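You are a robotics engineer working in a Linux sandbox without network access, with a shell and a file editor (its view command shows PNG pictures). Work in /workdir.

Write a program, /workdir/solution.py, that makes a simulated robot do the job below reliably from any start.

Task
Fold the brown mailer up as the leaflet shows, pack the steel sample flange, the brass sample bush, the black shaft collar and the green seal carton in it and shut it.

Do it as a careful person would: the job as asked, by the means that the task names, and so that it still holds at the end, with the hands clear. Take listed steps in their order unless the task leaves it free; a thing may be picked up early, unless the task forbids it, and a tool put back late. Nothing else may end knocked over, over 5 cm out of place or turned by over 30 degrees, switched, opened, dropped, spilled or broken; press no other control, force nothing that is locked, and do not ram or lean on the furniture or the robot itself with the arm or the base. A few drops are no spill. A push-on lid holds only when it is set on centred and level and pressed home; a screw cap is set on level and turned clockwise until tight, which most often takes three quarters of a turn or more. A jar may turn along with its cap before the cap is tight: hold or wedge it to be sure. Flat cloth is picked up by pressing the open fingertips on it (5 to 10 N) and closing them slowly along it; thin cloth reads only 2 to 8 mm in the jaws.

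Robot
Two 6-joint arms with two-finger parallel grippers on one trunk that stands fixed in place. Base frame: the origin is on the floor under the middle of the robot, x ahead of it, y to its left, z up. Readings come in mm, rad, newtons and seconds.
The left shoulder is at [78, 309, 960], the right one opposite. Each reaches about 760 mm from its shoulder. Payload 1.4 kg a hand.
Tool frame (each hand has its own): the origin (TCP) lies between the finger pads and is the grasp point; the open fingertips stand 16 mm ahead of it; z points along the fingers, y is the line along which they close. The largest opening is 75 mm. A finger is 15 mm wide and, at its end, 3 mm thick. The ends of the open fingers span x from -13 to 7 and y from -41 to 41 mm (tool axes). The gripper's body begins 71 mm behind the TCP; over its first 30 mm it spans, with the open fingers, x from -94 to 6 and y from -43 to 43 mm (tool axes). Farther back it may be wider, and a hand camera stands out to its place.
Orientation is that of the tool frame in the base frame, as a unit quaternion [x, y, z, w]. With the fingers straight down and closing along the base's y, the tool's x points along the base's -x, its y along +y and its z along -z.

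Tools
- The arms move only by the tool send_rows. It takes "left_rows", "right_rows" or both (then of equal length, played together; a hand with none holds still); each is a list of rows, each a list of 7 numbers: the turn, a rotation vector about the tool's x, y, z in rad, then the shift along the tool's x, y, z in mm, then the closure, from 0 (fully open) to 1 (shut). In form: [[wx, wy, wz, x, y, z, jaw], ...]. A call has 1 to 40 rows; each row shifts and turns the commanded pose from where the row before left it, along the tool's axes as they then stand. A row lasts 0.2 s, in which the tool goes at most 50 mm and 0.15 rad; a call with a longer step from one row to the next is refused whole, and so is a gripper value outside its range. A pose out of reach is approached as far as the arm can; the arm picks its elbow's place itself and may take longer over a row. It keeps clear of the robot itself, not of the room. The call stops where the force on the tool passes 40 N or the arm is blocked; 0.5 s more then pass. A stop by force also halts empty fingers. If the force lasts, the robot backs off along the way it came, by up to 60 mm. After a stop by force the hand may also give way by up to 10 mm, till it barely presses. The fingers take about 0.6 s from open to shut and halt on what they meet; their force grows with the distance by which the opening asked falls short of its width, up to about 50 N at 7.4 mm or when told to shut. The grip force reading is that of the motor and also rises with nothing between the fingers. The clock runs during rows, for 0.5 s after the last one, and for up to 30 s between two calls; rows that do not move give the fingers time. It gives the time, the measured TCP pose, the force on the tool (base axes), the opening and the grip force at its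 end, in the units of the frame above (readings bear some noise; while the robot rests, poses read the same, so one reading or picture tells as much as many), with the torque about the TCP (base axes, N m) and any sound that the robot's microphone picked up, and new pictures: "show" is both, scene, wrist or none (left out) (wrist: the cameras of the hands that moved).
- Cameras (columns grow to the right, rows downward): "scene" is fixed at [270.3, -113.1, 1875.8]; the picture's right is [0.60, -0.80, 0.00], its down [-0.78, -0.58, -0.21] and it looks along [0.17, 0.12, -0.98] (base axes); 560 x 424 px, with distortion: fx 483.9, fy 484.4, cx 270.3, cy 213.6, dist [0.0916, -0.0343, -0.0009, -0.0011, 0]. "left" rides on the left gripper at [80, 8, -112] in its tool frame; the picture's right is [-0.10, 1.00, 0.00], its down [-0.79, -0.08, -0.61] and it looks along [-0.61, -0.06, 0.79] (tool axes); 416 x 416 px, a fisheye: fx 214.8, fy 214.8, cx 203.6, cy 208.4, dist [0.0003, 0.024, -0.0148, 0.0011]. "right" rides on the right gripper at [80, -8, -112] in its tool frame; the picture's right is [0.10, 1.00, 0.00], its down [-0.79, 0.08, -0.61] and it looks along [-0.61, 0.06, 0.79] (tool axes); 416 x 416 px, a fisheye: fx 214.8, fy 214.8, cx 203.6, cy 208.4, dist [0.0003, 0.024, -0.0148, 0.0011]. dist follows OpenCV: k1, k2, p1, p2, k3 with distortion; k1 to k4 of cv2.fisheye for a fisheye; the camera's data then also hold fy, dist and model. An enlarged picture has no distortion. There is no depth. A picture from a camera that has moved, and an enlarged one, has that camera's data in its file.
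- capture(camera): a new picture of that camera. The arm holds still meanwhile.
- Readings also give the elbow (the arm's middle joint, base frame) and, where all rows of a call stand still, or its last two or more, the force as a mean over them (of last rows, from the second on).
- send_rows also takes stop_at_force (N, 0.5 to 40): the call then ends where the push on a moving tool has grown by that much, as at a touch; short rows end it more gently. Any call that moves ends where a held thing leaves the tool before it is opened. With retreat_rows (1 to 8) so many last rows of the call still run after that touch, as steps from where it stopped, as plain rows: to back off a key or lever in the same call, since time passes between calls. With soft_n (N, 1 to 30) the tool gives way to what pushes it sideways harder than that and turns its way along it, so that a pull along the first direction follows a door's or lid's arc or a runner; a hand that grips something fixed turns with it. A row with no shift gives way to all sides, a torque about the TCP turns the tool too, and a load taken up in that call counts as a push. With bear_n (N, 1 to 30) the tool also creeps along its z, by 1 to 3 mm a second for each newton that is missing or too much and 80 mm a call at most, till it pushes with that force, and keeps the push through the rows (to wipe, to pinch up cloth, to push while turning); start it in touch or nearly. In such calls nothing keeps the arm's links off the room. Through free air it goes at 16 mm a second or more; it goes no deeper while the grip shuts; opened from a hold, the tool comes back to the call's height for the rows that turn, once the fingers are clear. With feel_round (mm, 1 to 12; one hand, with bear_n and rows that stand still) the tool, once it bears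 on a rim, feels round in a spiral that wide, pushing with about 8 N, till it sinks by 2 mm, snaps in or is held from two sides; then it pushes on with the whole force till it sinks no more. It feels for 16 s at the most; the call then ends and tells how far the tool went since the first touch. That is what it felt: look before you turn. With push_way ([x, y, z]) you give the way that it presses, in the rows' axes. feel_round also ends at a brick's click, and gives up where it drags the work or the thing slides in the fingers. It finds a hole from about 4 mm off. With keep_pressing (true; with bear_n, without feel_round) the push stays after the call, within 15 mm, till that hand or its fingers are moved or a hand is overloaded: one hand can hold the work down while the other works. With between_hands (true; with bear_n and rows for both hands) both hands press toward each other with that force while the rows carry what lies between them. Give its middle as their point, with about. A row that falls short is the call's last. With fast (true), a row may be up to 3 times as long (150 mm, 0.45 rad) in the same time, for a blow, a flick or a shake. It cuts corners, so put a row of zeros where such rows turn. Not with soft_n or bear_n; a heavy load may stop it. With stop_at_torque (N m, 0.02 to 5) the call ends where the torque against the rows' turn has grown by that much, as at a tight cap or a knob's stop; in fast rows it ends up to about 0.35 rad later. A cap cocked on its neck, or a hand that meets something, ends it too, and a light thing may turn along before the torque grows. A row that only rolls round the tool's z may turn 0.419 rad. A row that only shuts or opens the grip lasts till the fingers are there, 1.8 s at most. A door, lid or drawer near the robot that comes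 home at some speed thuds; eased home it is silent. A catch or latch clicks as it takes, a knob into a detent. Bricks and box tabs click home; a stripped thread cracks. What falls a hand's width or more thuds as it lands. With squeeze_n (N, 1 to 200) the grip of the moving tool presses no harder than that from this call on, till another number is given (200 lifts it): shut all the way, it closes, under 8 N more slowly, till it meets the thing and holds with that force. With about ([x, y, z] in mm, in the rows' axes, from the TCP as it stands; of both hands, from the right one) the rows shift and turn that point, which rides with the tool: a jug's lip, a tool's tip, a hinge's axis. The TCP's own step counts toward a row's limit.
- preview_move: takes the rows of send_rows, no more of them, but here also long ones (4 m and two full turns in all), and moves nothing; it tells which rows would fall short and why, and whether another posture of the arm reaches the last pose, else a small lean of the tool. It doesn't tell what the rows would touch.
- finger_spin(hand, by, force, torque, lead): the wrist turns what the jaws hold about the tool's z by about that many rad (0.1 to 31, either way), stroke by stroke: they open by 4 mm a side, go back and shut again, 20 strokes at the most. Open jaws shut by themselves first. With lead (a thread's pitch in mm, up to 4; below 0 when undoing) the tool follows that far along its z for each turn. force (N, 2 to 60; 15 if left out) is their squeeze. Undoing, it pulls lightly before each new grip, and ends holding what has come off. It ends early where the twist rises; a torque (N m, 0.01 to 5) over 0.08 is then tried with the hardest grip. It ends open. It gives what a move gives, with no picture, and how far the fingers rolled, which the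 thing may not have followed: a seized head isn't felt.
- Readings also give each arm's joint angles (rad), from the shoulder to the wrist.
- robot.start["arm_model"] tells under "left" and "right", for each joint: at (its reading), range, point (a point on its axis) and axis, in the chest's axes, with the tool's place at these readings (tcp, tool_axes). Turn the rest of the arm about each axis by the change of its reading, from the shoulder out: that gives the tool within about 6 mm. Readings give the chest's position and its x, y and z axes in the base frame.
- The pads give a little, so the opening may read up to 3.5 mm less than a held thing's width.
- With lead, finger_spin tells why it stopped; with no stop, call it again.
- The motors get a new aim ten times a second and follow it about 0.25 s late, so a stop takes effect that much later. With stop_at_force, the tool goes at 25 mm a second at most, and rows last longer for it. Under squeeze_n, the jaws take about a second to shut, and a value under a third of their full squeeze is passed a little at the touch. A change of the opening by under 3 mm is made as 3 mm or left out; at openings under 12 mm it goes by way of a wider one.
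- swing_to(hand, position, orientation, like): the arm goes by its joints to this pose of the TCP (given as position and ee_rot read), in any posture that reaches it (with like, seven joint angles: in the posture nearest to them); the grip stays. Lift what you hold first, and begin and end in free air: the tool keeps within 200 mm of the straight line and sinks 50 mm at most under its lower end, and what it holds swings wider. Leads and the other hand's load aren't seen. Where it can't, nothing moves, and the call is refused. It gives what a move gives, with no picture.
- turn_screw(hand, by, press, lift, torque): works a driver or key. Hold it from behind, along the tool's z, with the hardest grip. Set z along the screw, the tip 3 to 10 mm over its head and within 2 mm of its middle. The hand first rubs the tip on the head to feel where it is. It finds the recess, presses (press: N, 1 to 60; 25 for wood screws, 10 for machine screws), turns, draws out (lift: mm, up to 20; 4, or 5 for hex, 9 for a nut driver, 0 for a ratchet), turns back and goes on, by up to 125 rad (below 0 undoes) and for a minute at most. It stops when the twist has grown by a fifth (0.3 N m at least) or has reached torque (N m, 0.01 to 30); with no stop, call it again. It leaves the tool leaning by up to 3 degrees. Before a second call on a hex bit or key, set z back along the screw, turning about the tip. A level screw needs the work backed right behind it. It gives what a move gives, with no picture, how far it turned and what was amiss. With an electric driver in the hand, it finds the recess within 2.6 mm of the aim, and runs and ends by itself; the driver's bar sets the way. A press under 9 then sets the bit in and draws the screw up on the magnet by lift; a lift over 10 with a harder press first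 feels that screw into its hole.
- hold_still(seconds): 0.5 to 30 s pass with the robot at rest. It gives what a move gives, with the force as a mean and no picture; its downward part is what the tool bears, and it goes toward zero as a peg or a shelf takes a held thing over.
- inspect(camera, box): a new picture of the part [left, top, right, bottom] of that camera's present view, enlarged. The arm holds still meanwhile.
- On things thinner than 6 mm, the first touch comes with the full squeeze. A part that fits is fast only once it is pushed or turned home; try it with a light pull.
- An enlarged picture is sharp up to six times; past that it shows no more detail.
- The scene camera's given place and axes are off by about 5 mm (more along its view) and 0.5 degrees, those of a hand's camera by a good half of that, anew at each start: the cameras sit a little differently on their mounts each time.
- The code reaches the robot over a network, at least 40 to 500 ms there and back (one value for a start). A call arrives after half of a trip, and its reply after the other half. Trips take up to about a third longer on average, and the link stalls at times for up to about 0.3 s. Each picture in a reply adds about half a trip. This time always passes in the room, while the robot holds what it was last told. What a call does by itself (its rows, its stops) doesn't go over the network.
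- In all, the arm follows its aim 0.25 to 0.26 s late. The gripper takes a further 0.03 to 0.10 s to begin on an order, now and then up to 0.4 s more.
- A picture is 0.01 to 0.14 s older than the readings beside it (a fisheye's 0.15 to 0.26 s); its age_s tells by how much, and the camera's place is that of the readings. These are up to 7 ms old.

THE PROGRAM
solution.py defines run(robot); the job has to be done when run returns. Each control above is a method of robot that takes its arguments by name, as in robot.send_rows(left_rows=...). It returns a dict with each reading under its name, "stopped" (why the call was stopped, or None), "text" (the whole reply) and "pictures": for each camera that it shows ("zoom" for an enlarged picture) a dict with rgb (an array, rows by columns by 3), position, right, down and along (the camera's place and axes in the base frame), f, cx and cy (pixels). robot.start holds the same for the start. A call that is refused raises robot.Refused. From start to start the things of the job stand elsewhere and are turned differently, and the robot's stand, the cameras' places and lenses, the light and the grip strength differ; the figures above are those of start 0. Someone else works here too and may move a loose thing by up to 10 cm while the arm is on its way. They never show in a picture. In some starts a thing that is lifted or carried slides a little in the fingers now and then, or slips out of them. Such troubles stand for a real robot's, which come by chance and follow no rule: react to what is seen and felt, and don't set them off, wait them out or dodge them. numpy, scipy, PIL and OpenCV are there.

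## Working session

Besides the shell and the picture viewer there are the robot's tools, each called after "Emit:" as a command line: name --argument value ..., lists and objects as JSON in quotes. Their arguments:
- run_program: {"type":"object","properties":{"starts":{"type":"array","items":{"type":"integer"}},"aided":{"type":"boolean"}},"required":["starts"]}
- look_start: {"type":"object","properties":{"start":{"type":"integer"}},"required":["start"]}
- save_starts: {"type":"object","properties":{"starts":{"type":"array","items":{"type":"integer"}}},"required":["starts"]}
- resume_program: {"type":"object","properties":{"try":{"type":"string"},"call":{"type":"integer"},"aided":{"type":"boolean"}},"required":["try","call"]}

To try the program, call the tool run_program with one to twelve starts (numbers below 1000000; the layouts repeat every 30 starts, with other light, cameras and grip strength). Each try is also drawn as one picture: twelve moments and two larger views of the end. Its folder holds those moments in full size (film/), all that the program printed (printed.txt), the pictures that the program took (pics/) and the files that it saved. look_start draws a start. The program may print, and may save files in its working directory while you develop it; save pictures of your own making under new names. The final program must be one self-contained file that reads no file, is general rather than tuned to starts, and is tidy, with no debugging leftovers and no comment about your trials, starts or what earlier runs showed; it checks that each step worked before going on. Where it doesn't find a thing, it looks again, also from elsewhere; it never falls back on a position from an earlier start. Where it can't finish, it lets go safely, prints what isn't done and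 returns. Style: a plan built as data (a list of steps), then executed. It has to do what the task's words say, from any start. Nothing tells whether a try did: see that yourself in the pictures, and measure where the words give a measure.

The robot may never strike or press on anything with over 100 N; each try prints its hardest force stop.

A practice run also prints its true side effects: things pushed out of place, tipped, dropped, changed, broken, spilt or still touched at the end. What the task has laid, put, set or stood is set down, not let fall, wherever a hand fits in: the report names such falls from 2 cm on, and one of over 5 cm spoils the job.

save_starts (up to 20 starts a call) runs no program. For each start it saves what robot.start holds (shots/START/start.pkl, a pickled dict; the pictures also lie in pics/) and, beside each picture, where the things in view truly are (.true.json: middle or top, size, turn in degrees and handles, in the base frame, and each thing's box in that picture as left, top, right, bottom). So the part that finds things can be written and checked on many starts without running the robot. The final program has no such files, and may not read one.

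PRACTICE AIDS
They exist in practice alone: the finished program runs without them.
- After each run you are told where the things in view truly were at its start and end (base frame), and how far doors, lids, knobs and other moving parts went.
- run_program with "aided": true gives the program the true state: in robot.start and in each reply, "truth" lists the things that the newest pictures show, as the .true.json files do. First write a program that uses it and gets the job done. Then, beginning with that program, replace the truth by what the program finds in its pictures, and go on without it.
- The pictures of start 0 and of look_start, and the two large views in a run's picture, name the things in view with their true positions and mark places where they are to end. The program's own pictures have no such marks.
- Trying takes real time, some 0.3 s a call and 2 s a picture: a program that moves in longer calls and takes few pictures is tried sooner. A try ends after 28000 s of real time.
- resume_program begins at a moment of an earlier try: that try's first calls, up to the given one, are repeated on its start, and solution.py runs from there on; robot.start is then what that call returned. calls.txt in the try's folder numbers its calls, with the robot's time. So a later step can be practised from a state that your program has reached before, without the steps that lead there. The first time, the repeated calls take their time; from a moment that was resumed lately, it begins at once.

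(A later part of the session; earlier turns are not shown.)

```bash
cd /workdir && ls -la . src dev && wc -l src/* dev/hooks.py dev/dry2.py
```

```text
.:
total 80
drwxr-xr-x  9 agent agent  4096 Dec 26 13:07 .
drwxr-xr-x 22 root  root   4096 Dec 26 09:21 ..
drwxr-xr-x  2 agent agent  4096 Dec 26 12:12 __pycache__
drwxr-xr-x  2 agent agent  4096 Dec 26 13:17 dev
drwxr-xr-x  2 agent agent  4096 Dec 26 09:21 pics
drwxr-xr-x 46 agent agent  4096 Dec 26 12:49 runs
drwxr-xr-x 32 agent agent  4096 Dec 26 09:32 shots
-rw-r--r--  1 agent agent 29566 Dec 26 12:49 solution.py
drwxr-xr-x  2 agent agent  4096 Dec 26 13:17 src
drwxr-xr-x  3 agent agent  4096 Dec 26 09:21 start0

dev:
total 236
drwxr-xr-x 2 agent agent  4096 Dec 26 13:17 .
drwxr-xr-x 9 agent agent  4096 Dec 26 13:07 ..
-rw-r--r-- 1 agent agent  9300 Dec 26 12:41 bot.py
-rw-r--r-- 1 agent agent  1667 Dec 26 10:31 box.py
-rw-r--r-- 1 agent agent  3174 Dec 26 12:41 dry.py
-rw-r--r-- 1 agent agent  4948 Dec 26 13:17 dry2.py
-rw-r--r-- 1 agent agent  1110 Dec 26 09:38 fing.py
-rw-r--r-- 1 agent agent  1120 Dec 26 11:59 fit.py
-rw-r--r-- 1 agent agent  2859 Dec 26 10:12 geo.py
-rw-r--r-- 1 agent agent   714 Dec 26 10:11 guard.py
-rw-r--r-- 1 agent agent  5037 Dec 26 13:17 hooks.py
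-rw-r--r-- 1 agent agent  1857 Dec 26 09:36 lib.py
-rw-r--r-- 1 agent agent    98 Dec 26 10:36 log.sh
-rw-r--r-- 1 agent agent   593 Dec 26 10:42 lp.py
-rwxr-xr-x 1 agent agent   125 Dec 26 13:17 mk.sh
-rw-r--r-- 1 agent agent  5185 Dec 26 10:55 ops.py
-rw-r--r-- 1 agent agent 10146 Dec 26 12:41 ops2.py
-rw-r--r-- 1 agent agent   857 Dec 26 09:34 parts.py
-rw-r--r-- 1 agent agent   665 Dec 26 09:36 reach.py
-rw-r--r-- 1 agent agent  1177 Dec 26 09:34 rect.py
-rw-r--r-- 1 agent agent  4147 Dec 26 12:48 see.py
-rw-r--r-- 1 agent agent  1098 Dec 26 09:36 sheet.py
-rw-r--r-- 1 agent agent  1496 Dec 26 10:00 stiff.py
-rw-r--r-- 1 agent agent  1186 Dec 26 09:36 t1.py
-rw-r--r-- 1 agent agent   420 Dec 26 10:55 t10.py
-rw-r--r-- 1 agent agent   870 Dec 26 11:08 t11.py
-rw-r--r-- 1 agent agent  1008 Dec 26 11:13 t12.py
-rw-r--r-- 1 agent agent   259 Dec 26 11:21 t13.py
-rw-r--r-- 1 agent agent   601 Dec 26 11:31 t14.py
-rw-r--r-- 1 agent agent   362 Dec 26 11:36 t15.py
-rw-r--r-- 1 agent agent   488 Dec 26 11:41 t16.py
-rw-r--r-- 1 agent agent   782 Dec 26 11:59 t17.py
-rw-r--r-- 1 agent agent   657 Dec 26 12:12 t18.py
-rw-r--r-- 1 agent agent   566 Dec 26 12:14 t19.py
-rw-r--r-- 1 agent agent   932 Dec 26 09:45 t2.py
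-rw-r--r-- 1 agent agent   659 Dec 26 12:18 t20.py
-rw-r--r-- 1 agent agent   517 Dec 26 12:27 t21.py
-rw-r--r-- 1 agent agent   410 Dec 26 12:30 t22.py
-rw-r--r-- 1 agent agent   453 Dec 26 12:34 t23.py
-rw-r--r-- 1 agent agent   604 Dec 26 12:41 t24.py
-rw-r--r-- 1 agent agent  1411 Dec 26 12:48 t25.py
-rw-r--r-- 1 agent agent  1059 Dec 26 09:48 t3.py
-rw-r--r-- 1 agent agent  1365 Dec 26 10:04 t4.py
-rw-r--r-- 1 agent agent   977 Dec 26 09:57 t5.py
-rw-r--r-- 1 agent agent  1424 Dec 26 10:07 t6.py
-rw-r--r-- 1 agent agent   835 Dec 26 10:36 t7.py
-rw-r--r-- 1 agent agent  1631 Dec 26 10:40 t8.py
-rw-r--r-- 1 agent agent  1390 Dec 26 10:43 t9.py
-rw-r--r-- 1 agent agent   907 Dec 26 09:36 top.py
-rw-r--r-- 1 agent agent    40 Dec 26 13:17 u1.py
-rw-r--r-- 1 agent agent   982 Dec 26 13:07 v.py

src:
total 80
drwxr-xr-x 2 agent agent  4096 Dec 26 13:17 .
drwxr-xr-x 9 agent agent  4096 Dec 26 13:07 ..
-rw-r--r-- 1 agent agent  5140 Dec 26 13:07 a_geometry.py
-rw-r--r-- 1 agent agent 13670 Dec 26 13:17 b_vision.py
-rw-r--r-- 1 agent agent 12755 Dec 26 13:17 c_motion.py
-rw-r--r-- 1 agent agent  9070 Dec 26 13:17 d_job.py
-rw-r--r-- 1 agent agent 14624 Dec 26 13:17 e_fold.py
-rw-r--r-- 1 agent agent   928 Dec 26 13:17 h_plan.py
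  151 src/a_geometry.py
  274 src/b_vision.py
  239 src/c_motion.py
  190 src/d_job.py
  303 src/e_fold.py
   26 src/h_plan.py
   84 dev/hooks.py
   77 dev/dry2.py
 1344 total
```

```bash
cd /workdir && cat src/a_geometry.py src/b_vision.py
```

```text
"""Folds the brown mailer as its leaflet shows, packs the four samples in it and shuts it.

Lengths are in mm, forces in N and angles in degrees, except for joint angles (rad).
The mailer's own axes are u (along its length), v (toward the lid) and z (up from the table).
"""
import re
from collections import namedtuple

import cv2
import numpy as np
from scipy.ndimage import map_coordinates
from scipy.spatial.transform import Rotation

# ---------------------------------------------------------------- geometry

X, Y, Z = np.eye(3)
TABLE = 720.0


class Trouble(Exception):
    """A step did not work out."""


def vec(*v):
    return np.array(v[0] if len(v) == 1 else v, float)


def norm(v):
    return float(np.linalg.norm(v))


def unit(v):
    return vec(v) / norm(v)


def sind(a):
    return np.sin(np.radians(a))


def cosd(a):
    return np.cos(np.radians(a))


def wrap(a):
    return (a + 180) % 360 - 180


def turn_by(w):
    """The matrix of a rotation vector (rad)."""
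    x, y, z = w
    a = (x * x + y * y + z * z) ** .5 + 1e-12
    k = np.array([[0, -z, y], [z, 0, -x], [-y, x, 0]]) / a
    return np.eye(3) + np.sin(a) * k + (1 - np.cos(a)) * k @ k


def turn_of(R):
    """The rotation vector (rad) of a matrix."""
    return Rotation.from_matrix(R).as_rotvec()


def rot(axis, degrees):
    return turn_by(unit(axis) * np.radians(degrees))


def axes(z, x):
    """Axes with the given z, and x as near to the given one as can be."""
    z = unit(z)
    x = unit(vec(x) - z * (vec(x) @ z))
    return np.column_stack([x, np.cross(z, x), z])


class Frame:
    """A place on the table, and a turn about the vertical."""

    def __init__(self, centre, yaw, z=TABLE):
        self.o, self.yaw, self.R = vec(centre[0], centre[1], z), yaw, rot(Z, yaw)

    def point(self, *p):
        return self.o + vec(*p) @ self.R.T

    def way(self, *v):
        return vec(*v) @ self.R.T

    def local(self, p):
        return (vec(p) - self.o) @ self.R

    def hand(self, to_u, to_v, camera):
        """Tool axes: fingers down, but pointing so many degrees to +u and +v; the camera at that bearing."""
        z = unit((np.tan(np.radians(to_u)), np.tan(np.radians(to_v)), -1))
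        lean = turn_by(np.cross(-Z, z) * np.arccos(-z[2]) / (np.hypot(*z[:2]) + 1e-12))
        return self.R @ lean @ axes(-Z, (cosd(camera), sind(camera), 0))


WORLD = Frame((0, 0), 0, 0)

# ---------------------------------------------------------------- the mailer

Panel = namedtuple('Panel', 'parent crease axis outline')


def side_panels(s, side):
    def mirrored(*points):
        return vec([(s * u, v) for u, v in points])
    ear = mirrored((90, 54.7), (133, 54.7), (137, 58.5), (137, 91.3), (112.5, 105.5), (90, 106.8))
    axis = (0, -s, 0)
    return {
        side + ' front ear': Panel('front', (s * 90, 0), axis, ear * (1, -1)),
        side + ' back ear': Panel('back', (s * 90, 0), axis, ear),
        side + ' outer': Panel('base', (s * 93.2, 0), axis,
                               mirrored((93.2, -52.7), (151.2, -52.7), (151.2, 52.7), (93.2, 52.7))),
        side + ' top': Panel(side + ' outer', (s * 151.2, 0), axis,
                             mirrored((151.2, -48.5), (158.1, -48.5), (158.1, 48.5), (151.2, 48.5))),
        side + ' inner': Panel(side + ' top', (s * 158.1, 0), axis,
                               mirrored((158.1, -48.5), (213, -45.6), (213, 45.6), (158.1, 48.5))),
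        side + ' wing': Panel('lid', (s * 82.2, 0), axis,
                              mirrored((82.2, 111.5), (98, 114.5), (112, 123), (123, 136), (130.5, 153),
                                       (130.5, 184.5), (82.2, 201.5)))}


SIDE = {1: 'right', -1: 'left'}
PANELS = {
    'base': Panel(None, None, None, vec((-93.2, -51.5), (93.2, -51.5), (93.2, 51.5), (-93.2, 51.5))),
    'front': Panel('base', (0, -51.5), (-1, 0, 0), vec((-90, -51.5), (-90, -109), (90, -109), (90, -51.5))),
    'back': Panel('base', (0, 51.5), (1, 0, 0), vec((-90, 51.5), (90, 51.5), (90, 109.5), (-90, 109.5))),
    'lid': Panel('back', (0, 109.5), (1, 0, 0), vec((-82.2, 109.5), (82.2, 109.5), (82.2, 209), (-82.2, 209))),
    'flap': Panel('lid', (0, 209), (1, 0, 0), vec((-77.3, 209), (77.3, 209), (77.3, 243), (72, 255), (60, 260.5),
                                                  (-60, 260.5), (-72, 255), (-77.3, 243))),
    **side_panels(1, 'right'), **side_panels(-1, 'left')}


def folded(folds):
    """Each panel's turn and shift from the flat blank, with the creases at these angles."""
    placed = {'base': (np.eye(3), np.zeros(3))}
    for name, panel in PANELS.items():
        if panel.parent:
            R, t = placed[panel.parent]
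            r, c = rot(panel.axis, folds.get(name, 0)), vec(*panel.crease, 1.5)
            placed[name] = R @ r, t + R @ (c - r @ c)
    return placed


def on_panel(name, point, folds):
    """Where a point of the flat blank gets to, and the panel's axes there."""
    R, t = folded(folds)[name]
    return R @ vec(point) + t, R


def crease_moment(length, angle):
    """N mm that it takes to bend a crease of that length so far."""
    return .025 * length * min(angle, .4 * angle + 7.8)


# ---------------------------------------------------------------- seeing

def project(cam, points):
    d = vec(points) - cam['position']
    x, y, z = d @ cam['right'], d @ cam['down'], d @ cam['along']
    if cam.get('model') == 'fisheye':
        r = np.hypot(x, y) + 1e-9
        t = np.minimum(np.arctan2(r, z), 1.6)
        gain = t * np.polyval([*cam['dist'][::-1], 1], t * t) / r
        x, y = x * gain, y * gain
    else:
        x, y = x / np.maximum(z, 1), y / np.maximum(z, 1)
        if cam.get('model') == 'radial':
            k1, k2, p1, p2, _ = cam['dist']
            r2 = np.minimum(x * x + y * y, 2)
            gain = 1 + k1 * r2 + k2 * r2 * r2
            x, y = x * gain + 2 * p1 * x * y + p2 * (r2 + 2 * x * x), y * gain + p1 * (r2 + 2 * y * y) + 2 * p2 * x * y
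    return np.stack([x * cam['f'] + cam['cx'], y * cam.get('fy', cam['f']) + cam['cy']], -1)


def moved_camera(cam, shift, R):
    turned = {k: R @ cam[k] for k in ('right', 'down', 'along', 'axes') if k in cam}
    return {**cam, **turned, 'position': cam['position'] + shift}


def with_colours(picture):
    """The picture, rid of its colour cast, with maps of what is card (+1) and what is table (-1)."""
    rgb = cv2.GaussianBlur(picture['rgb'].astype(np.float32), (0, 0), .7) + 6
    warmth = np.log(rgb[..., 0] / rgb[..., 2])
    brown = (warmth > .15) & (warmth < .8) & (rgb[..., 0] > 110)
    if brown.sum() > 1500:
        rgb[..., 2] *= np.exp(np.clip(np.median(warmth[brown]) - .42, -.25, .25))
        warmth = np.log(rgb[..., 0] / rgb[..., 2])
    card = (warmth > .2) & (rgb[..., 0] > 45)
    table = (warmth < -.3) & (rgb[..., 2] > 60) | (warmth < .02) & (rgb[..., 2] > 115)
    cam = {k: vec(v) if k in ('position', 'right', 'down', 'along') else v for k, v in picture.items()}
    return {**cam, 'smooth': rgb, 'warmth': warmth, 'red less blue': rgb[..., 0] - rgb[..., 2],
            'sign': card.astype(np.float32) - table}


def edge_samples(outline):
    """A ring of points round a panel, and points with tangents along its plain edges."""
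    ring, points, tangents = [], [], []
    for a, b in zip(outline, np.roll(outline, -1, 0)):
        n = max(1, int(norm(b - a) / 5))
        ring += [a + (b - a) * t for t in np.arange(5) / 5]
        points += [a + (b - a) * (i + .5) / n for i in range(n)]
        tangents += [unit(b - a)] * n
    ring, points, tangents = [np.c_[x, np.zeros(len(x))] for x in (ring, points, tangents)]
    u, v = np.abs(points[:, 0]), points[:, 1]
    notch, tab = (u < 14) & (v < -108), (u > 212) & (np.abs(v) < 13)
    return ring, points[~notch & ~tab], tangents[~notch & ~tab]


EDGES = {name: edge_samples(panel.outline) for name, panel in PANELS.items()}


def card_mask(cam, box, folds, scale=1):
    """The pixels that the mailer covers."""
    mask = np.zeros(np.multiply(cam['rgb'].shape[:2], scale), np.uint8)
    for name, (R, t) in folded(folds).items():
        faces = [project(cam, box.point((EDGES[name][0] + z * Z) @ R.T + t)) for z in (0, 3)]
        a, b = [np.round(((np.clip(f, -3000, 3000) + .5) * scale - .5) * 8).astype(np.int32) for f in faces]
        for polygon in (a, b, *np.stack([a, np.roll(a, 1, 0), np.roll(b, 1, 0), b], 1)):
            cv2.fillPoly(mask, [polygon], 1, shift=3)
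    return mask


def agreement(cam, box, folds):
    """Brown less blue pixels under the mailer: greatest where the model is right."""
    return float(cam['sign'][card_mask(cam, box, folds) > 0].sum())


def silhouette(cam, box, folds):
    """Panel, point of the blank, pixel and outward normal along the mailer's outline in the picture."""
    mask, rows = card_mask(cam, box, folds, 3), []
    for name, (R, t) in folded(folds).items():
        for z in (0, 3):
            points = EDGES[name][1] + z * Z
            pixel = project(cam, box.point(points @ R.T + t))
            along = project(cam, box.point((points + EDGES[name][2]) @ R.T + t)) - pixel
            normal = along[:, ::-1] * (1, -1) / (np.linalg.norm(along, axis=1, keepdims=True) + 1e-9)
            rows += [(np.full(len(points), name, 'U16'), points, pixel, s * normal) for s in (1, -1)]
    names, points, pixel, normal = [np.concatenate(x) for x in zip(*rows)]

    def covered(d):
        return map_coordinates(mask, ((pixel + normal * d + .5) * 3 - .5).T[::-1], order=0, cval=2)
    keep = (covered(.7) == 0) & (covered(3) == 0) & (covered(-.7) == 1)
    return names[keep], points[keep], pixel[keep], normal[keep]


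def find_edges(cam, pixel, normal, reach):
    """How far along each normal the nearest step from card to table lies; infinite where there is none."""
    t = np.arange(-reach - 3, reach + 3.1, .5)
    where = (pixel[:, None] + normal[:, None] * t[:, None]).transpose(2, 0, 1)[::-1]
    sign, level = [map_coordinates(cam[k], where, order=1) for k in ('sign', 'red less blue')]
    middle = (level[:, :-11] + level[:, 11:]) / 2
    a, b = level[:, 5:-6] - middle, level[:, 6:-5] - middle
    step = (sign[:, :-11] > .5) & (sign[:, 11:] < -.5) & (a > 0) & (b <= 0)
    s = np.where(step, t[5:-6] + .5 * a / np.maximum(a - b, 1e-6), np.inf)
    return s[np.arange(len(s)), np.abs(s).argmin(1)]


Fit = namedtuple('Fit', 'cams box folds change cover edges')


def fit_outline(cams, box, folds, box_spread, fold_spread, cam_spread, reaches):
    """Adjusts the mailer's place, its creases and the cameras, each within its spread, to the outline seen."""
    names = list(fold_spread)
    first = 3 + len(names)
    spread = np.r_[box_spread[0], box_spread, list(fold_spread.values()), np.tile(np.repeat(cam_spread, 3), len(cams))]
    x = np.zeros(len(spread))

    def model(x):
        views = [moved_camera(c, e[:3], turn_by(np.radians(e[3:]))) for c, e in zip(cams, x[first:].reshape(-1, 6))]
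        bent = {n: folds.get(n, 0) + d for n, d in zip(names, x[3:])}
        return views, Frame(box.o[:2] + x[:2], box.yaw + x[2]), {**folds, **bent}

    def misses(x):
        views, place, bent = model(x)
        placed, out = folded(bent), []
        for cam, (groups, points, goal, normal) in zip(views, seen):
            where = np.zeros_like(points)
            for name, group in groups.items():
                where[group] = points[group] @ placed[name][0].T + placed[name][1]
            out.append(((project(cam, place.point(where)) - goal) * normal).sum(1))
        return np.concatenate(out)

    for reach in reaches:
        views, place, bent = model(x)
        seen = []
        for cam in views:
            panel, points, pixel, normal = silhouette(cam, place, bent)
            s = find_edges(cam, pixel, normal, reach)
            ok = np.isfinite(s)
            seen.append(({n: panel[ok] == n for n in set(panel[ok])}, points[ok],
                         pixel[ok] + normal[ok] * s[ok, None], normal[ok]))
        miss = misses(x)
        slope = np.stack([(misses(x + .05 * e) - miss) / .05 for e in np.eye(len(x))], 1)
        d = np.zeros(len(x))
        for _ in range(6):
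            weight = .25 / ((reach / 5) ** 2 + (miss + slope @ d) ** 2)
            info = slope.T @ (slope * weight[:, None]) + np.diag(spread ** -2.)
            d = -np.linalg.solve(info, slope.T @ (weight * miss) + x / spread ** 2)
        x += d
    return Fit(*model(x), x, np.linalg.inv(info), int((np.abs(misses(x)) < 1).sum()))


def aimed_at_blank(cam, box):
    """The camera turned so that the flat blank falls roughly where the picture has it."""
    mask = card_mask(cam, box, {}).astype(np.float32)
    pattern = 2 * mask - cv2.dilate(mask, np.ones((15, 15)))
    score = cv2.matchTemplate(np.pad(cam['sign'], 45), pattern, cv2.TM_CCORR)
    dx, dy = np.subtract(cv2.minMaxLoc(score)[3], 45) / cam['f']
    return moved_camera(cam, 0, turn_by(cam['right'] * dy - cam['down'] * dx))


def find_blank(cams):
    """Searches the whole table for the flat blank."""
    cell = 4
    xs, ys = np.meshgrid(np.arange(-40, 920, cell), np.arange(-560, 560, cell))
    ground = np.stack([xs, ys, np.full(xs.shape, TABLE + 3)], -1)
    plan = sum(cv2.remap(c['sign'], project(c, ground).astype(np.float32), None, cv2.INTER_LINEAR) for c in cams)
    best = (-np.inf,)
    for yaw in range(-180, 180, 4):
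        mask = np.zeros((141, 141), np.float32)
        for panel in PANELS.values():
            cv2.fillPoly(mask, [np.round(panel.outline @ rot(Z, yaw)[:2, :2].T / cell + 70).astype(np.int32)], 1)
        score = cv2.matchTemplate(plan, 2 * mask - cv2.dilate(mask, np.ones((11, 11))), cv2.TM_CCORR)
        _, top, _, (i, j) = cv2.minMaxLoc(score)
        best = max(best, (top, xs[j + 70, i + 70], ys[j + 70, i + 70], yaw))
    return Frame(best[1:3], best[3])


def ring(radius, z):
    return [(radius * cosd(a), radius * sind(a), z) for a in range(0, 360, 15)]


Sample = namedtuple('Sample', 'width height shape')
SAMPLES = {
    'steel sample flange': Sample(48, 19, vec(ring(24, 0) + ring(24, 6) + ring(13, 19))),
    'brass sample bush': Sample(34, 20, vec(ring(17, 0) + ring(17, 20))),
    'black shaft collar': Sample(40, 18, vec(ring(20, 0) + ring(20, 18))),
    'green seal carton': Sample(38, 19, vec([(u, v, z) for u in (-28, 28) for v in (-19, 19) for z in (0, 19)]))}
CARTON = 'green seal carton'


def ground_point(cam, pixel, z):
    """The point at height z that a pixel shows."""
    p = vec(*cam['position'][:2], z) + cam['along'] * (1, 1, 0) * 100
    for _ in range(12):
        here = project(cam, p)
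        step = np.linalg.lstsq((project(cam, p + np.eye(3)[:2]) - here).T, pixel - here, rcond=None)[0]
        p[:2] += step * min(1, 150 / (norm(step) + 1e-9))
    return p


def name_by_colour(colours, table):
    hue = np.log(colours[:, [0, 2]] / colours[:, [1]])
    if np.mean((hue[:, 0] < -.25) & (hue[:, 1] < -.18)) > .1:
        return CARTON
    if np.mean((hue[:, 0] > -.05) & (hue[:, 1] < -.55)) > .25:
        return 'brass sample bush'
    return 'black shaft collar' if np.percentile(colours[:, 1], 75) < .7 * table[1] else 'steel sample flange'


def rim_of(points):
    """Evenly spread points round the convex hull of some pixels, with their outward normals."""
    hull = cv2.convexHull(points.astype(np.float32))[:, 0]
    side = np.roll(hull, -1, 0) - hull
    length = np.linalg.norm(side, axis=1) + 1e-9
    along = (np.arange(48) + .5) / 48 * length.sum()
    i = np.searchsorted(np.cumsum(length), along)
    way = side[i] / length[i, None]
    return hull[i] + way * (along - np.cumsum(length)[i] + length[i])[:, None], way[:, ::-1] * (1, -1)


def fit_sample(cam, name, place):
    """Slides a sample's shape onto the edges in the picture. Gives its place and the share of its rim that is seen."""
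    x = vec(*place.o[:2], place.yaw)

    def pixels(x):
        return project(cam, Frame(x[:2], x[2], place.o[2]).point(SAMPLES[name].shape))
    for reach in (6, 4, 3, 2, 2):
        rim, normal = rim_of(pixels(x))
        t = np.arange(-reach - 1, reach + 1.1, .25)
        where = (rim[:, None] + normal[:, None] * t[:, None]).transpose(2, 0, 1)[::-1]
        colour = np.stack([map_coordinates(cam['smooth'][..., k], where, order=1) for k in range(3)], -1)
        odd = np.minimum(np.linalg.norm(colour - colour[:, -1:], axis=2), 110)
        step = odd[:, :-8] - odd[:, 8:]
        miss, seen = -t[4:-4][step.argmax(1)], step.max(1) > 14
        reach_now = (pixels(x) @ normal.T).max(0)
        slope = np.stack([((pixels(x + .3 * e) @ normal.T).max(0) - reach_now) / .3 for e in np.eye(3)], 1)
        slope = np.c_[slope, np.ones(len(slope))]
        d = np.zeros(4)
        for _ in range(5):
            weight = seen / (1 + ((miss + slope @ d) / (reach / 3)) ** 2)
            d = -np.linalg.solve(slope.T @ (slope * weight[:, None]) + np.diag([.02, .02, .02, 5]), slope.T @ (weight * miss))
        x += d[:3] * (1, 1, name == CARTON)
    return Frame(x[:2], wrap(2 * x[2]) / 2, place.o[2]), float(np.mean(seen & (np.abs(miss + slope @ d) < 1)))


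def find_samples(cam, z=TABLE):
    """The samples that a picture shows, by name: place, and share of the rim that is seen."""
    rgb, found = cam['smooth'], {}
    hue = np.log(rgb[..., [0, 2]] / rgb[..., [1]])
    blue = (cam['sign'] < 0) & (cam['warmth'] < -.15) & (hue[..., 1] > -.05)
    if blue.sum() < 500:
        return found
    table = np.median(rgb[blue], 0)
    weight = cv2.blur(blue.astype(np.float32), (61, 61))[..., None] + 1e-3
    near = (cv2.blur(rgb * blue[..., None], (61, 61)) + 1e-3 * table) / weight
    shade = np.log(rgb / near)
    other = (np.ptp(shade, axis=2) > .22) | (shade[..., 2] < -.6) | (shade[..., 0] > .3)
    if (cam['sign'] > 0).sum() > 2000:
        other &= np.linalg.norm(hue - np.median(hue[cam['sign'] > 0], 0), axis=2) > .17
    disc = cv2.getStructuringElement(cv2.MORPH_ELLIPSE, (5, 5))
    other = cv2.morphologyEx(other.astype(np.uint8), cv2.MORPH_OPEN, disc)
    for contour in cv2.findContours(other, cv2.RETR_LIST, cv2.CHAIN_APPROX_NONE)[0]:
        if not 40 < -cv2.contourArea(contour, True) < 9000:
            continue
        inside = cv2.fillConvexPoly(np.zeros_like(other), cv2.convexHull(contour), 1)
        around = cv2.dilate(inside, np.ones((9, 9))) > cv2.dilate(inside, np.ones((3, 3)))
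        centre = ground_point(cam, (contour[:, 0].min(0) + contour[:, 0].max(0)) / 2, z + 10)
        if np.mean((blue | (cam['sign'] > 0))[around]) < .5 or not (200 < centre[0] < 850 and abs(centre[1]) < 700):
            continue
        name = name_by_colour(rgb[inside > 0], table)
        for yaw in range(0, 180, 30) if name == CARTON else (0,):
            place, seen = fit_sample(cam, name, Frame(centre, yaw, z))
            if seen > found.get(name, (None, .6))[1]:
                found[name] = place, seen
    return found
```

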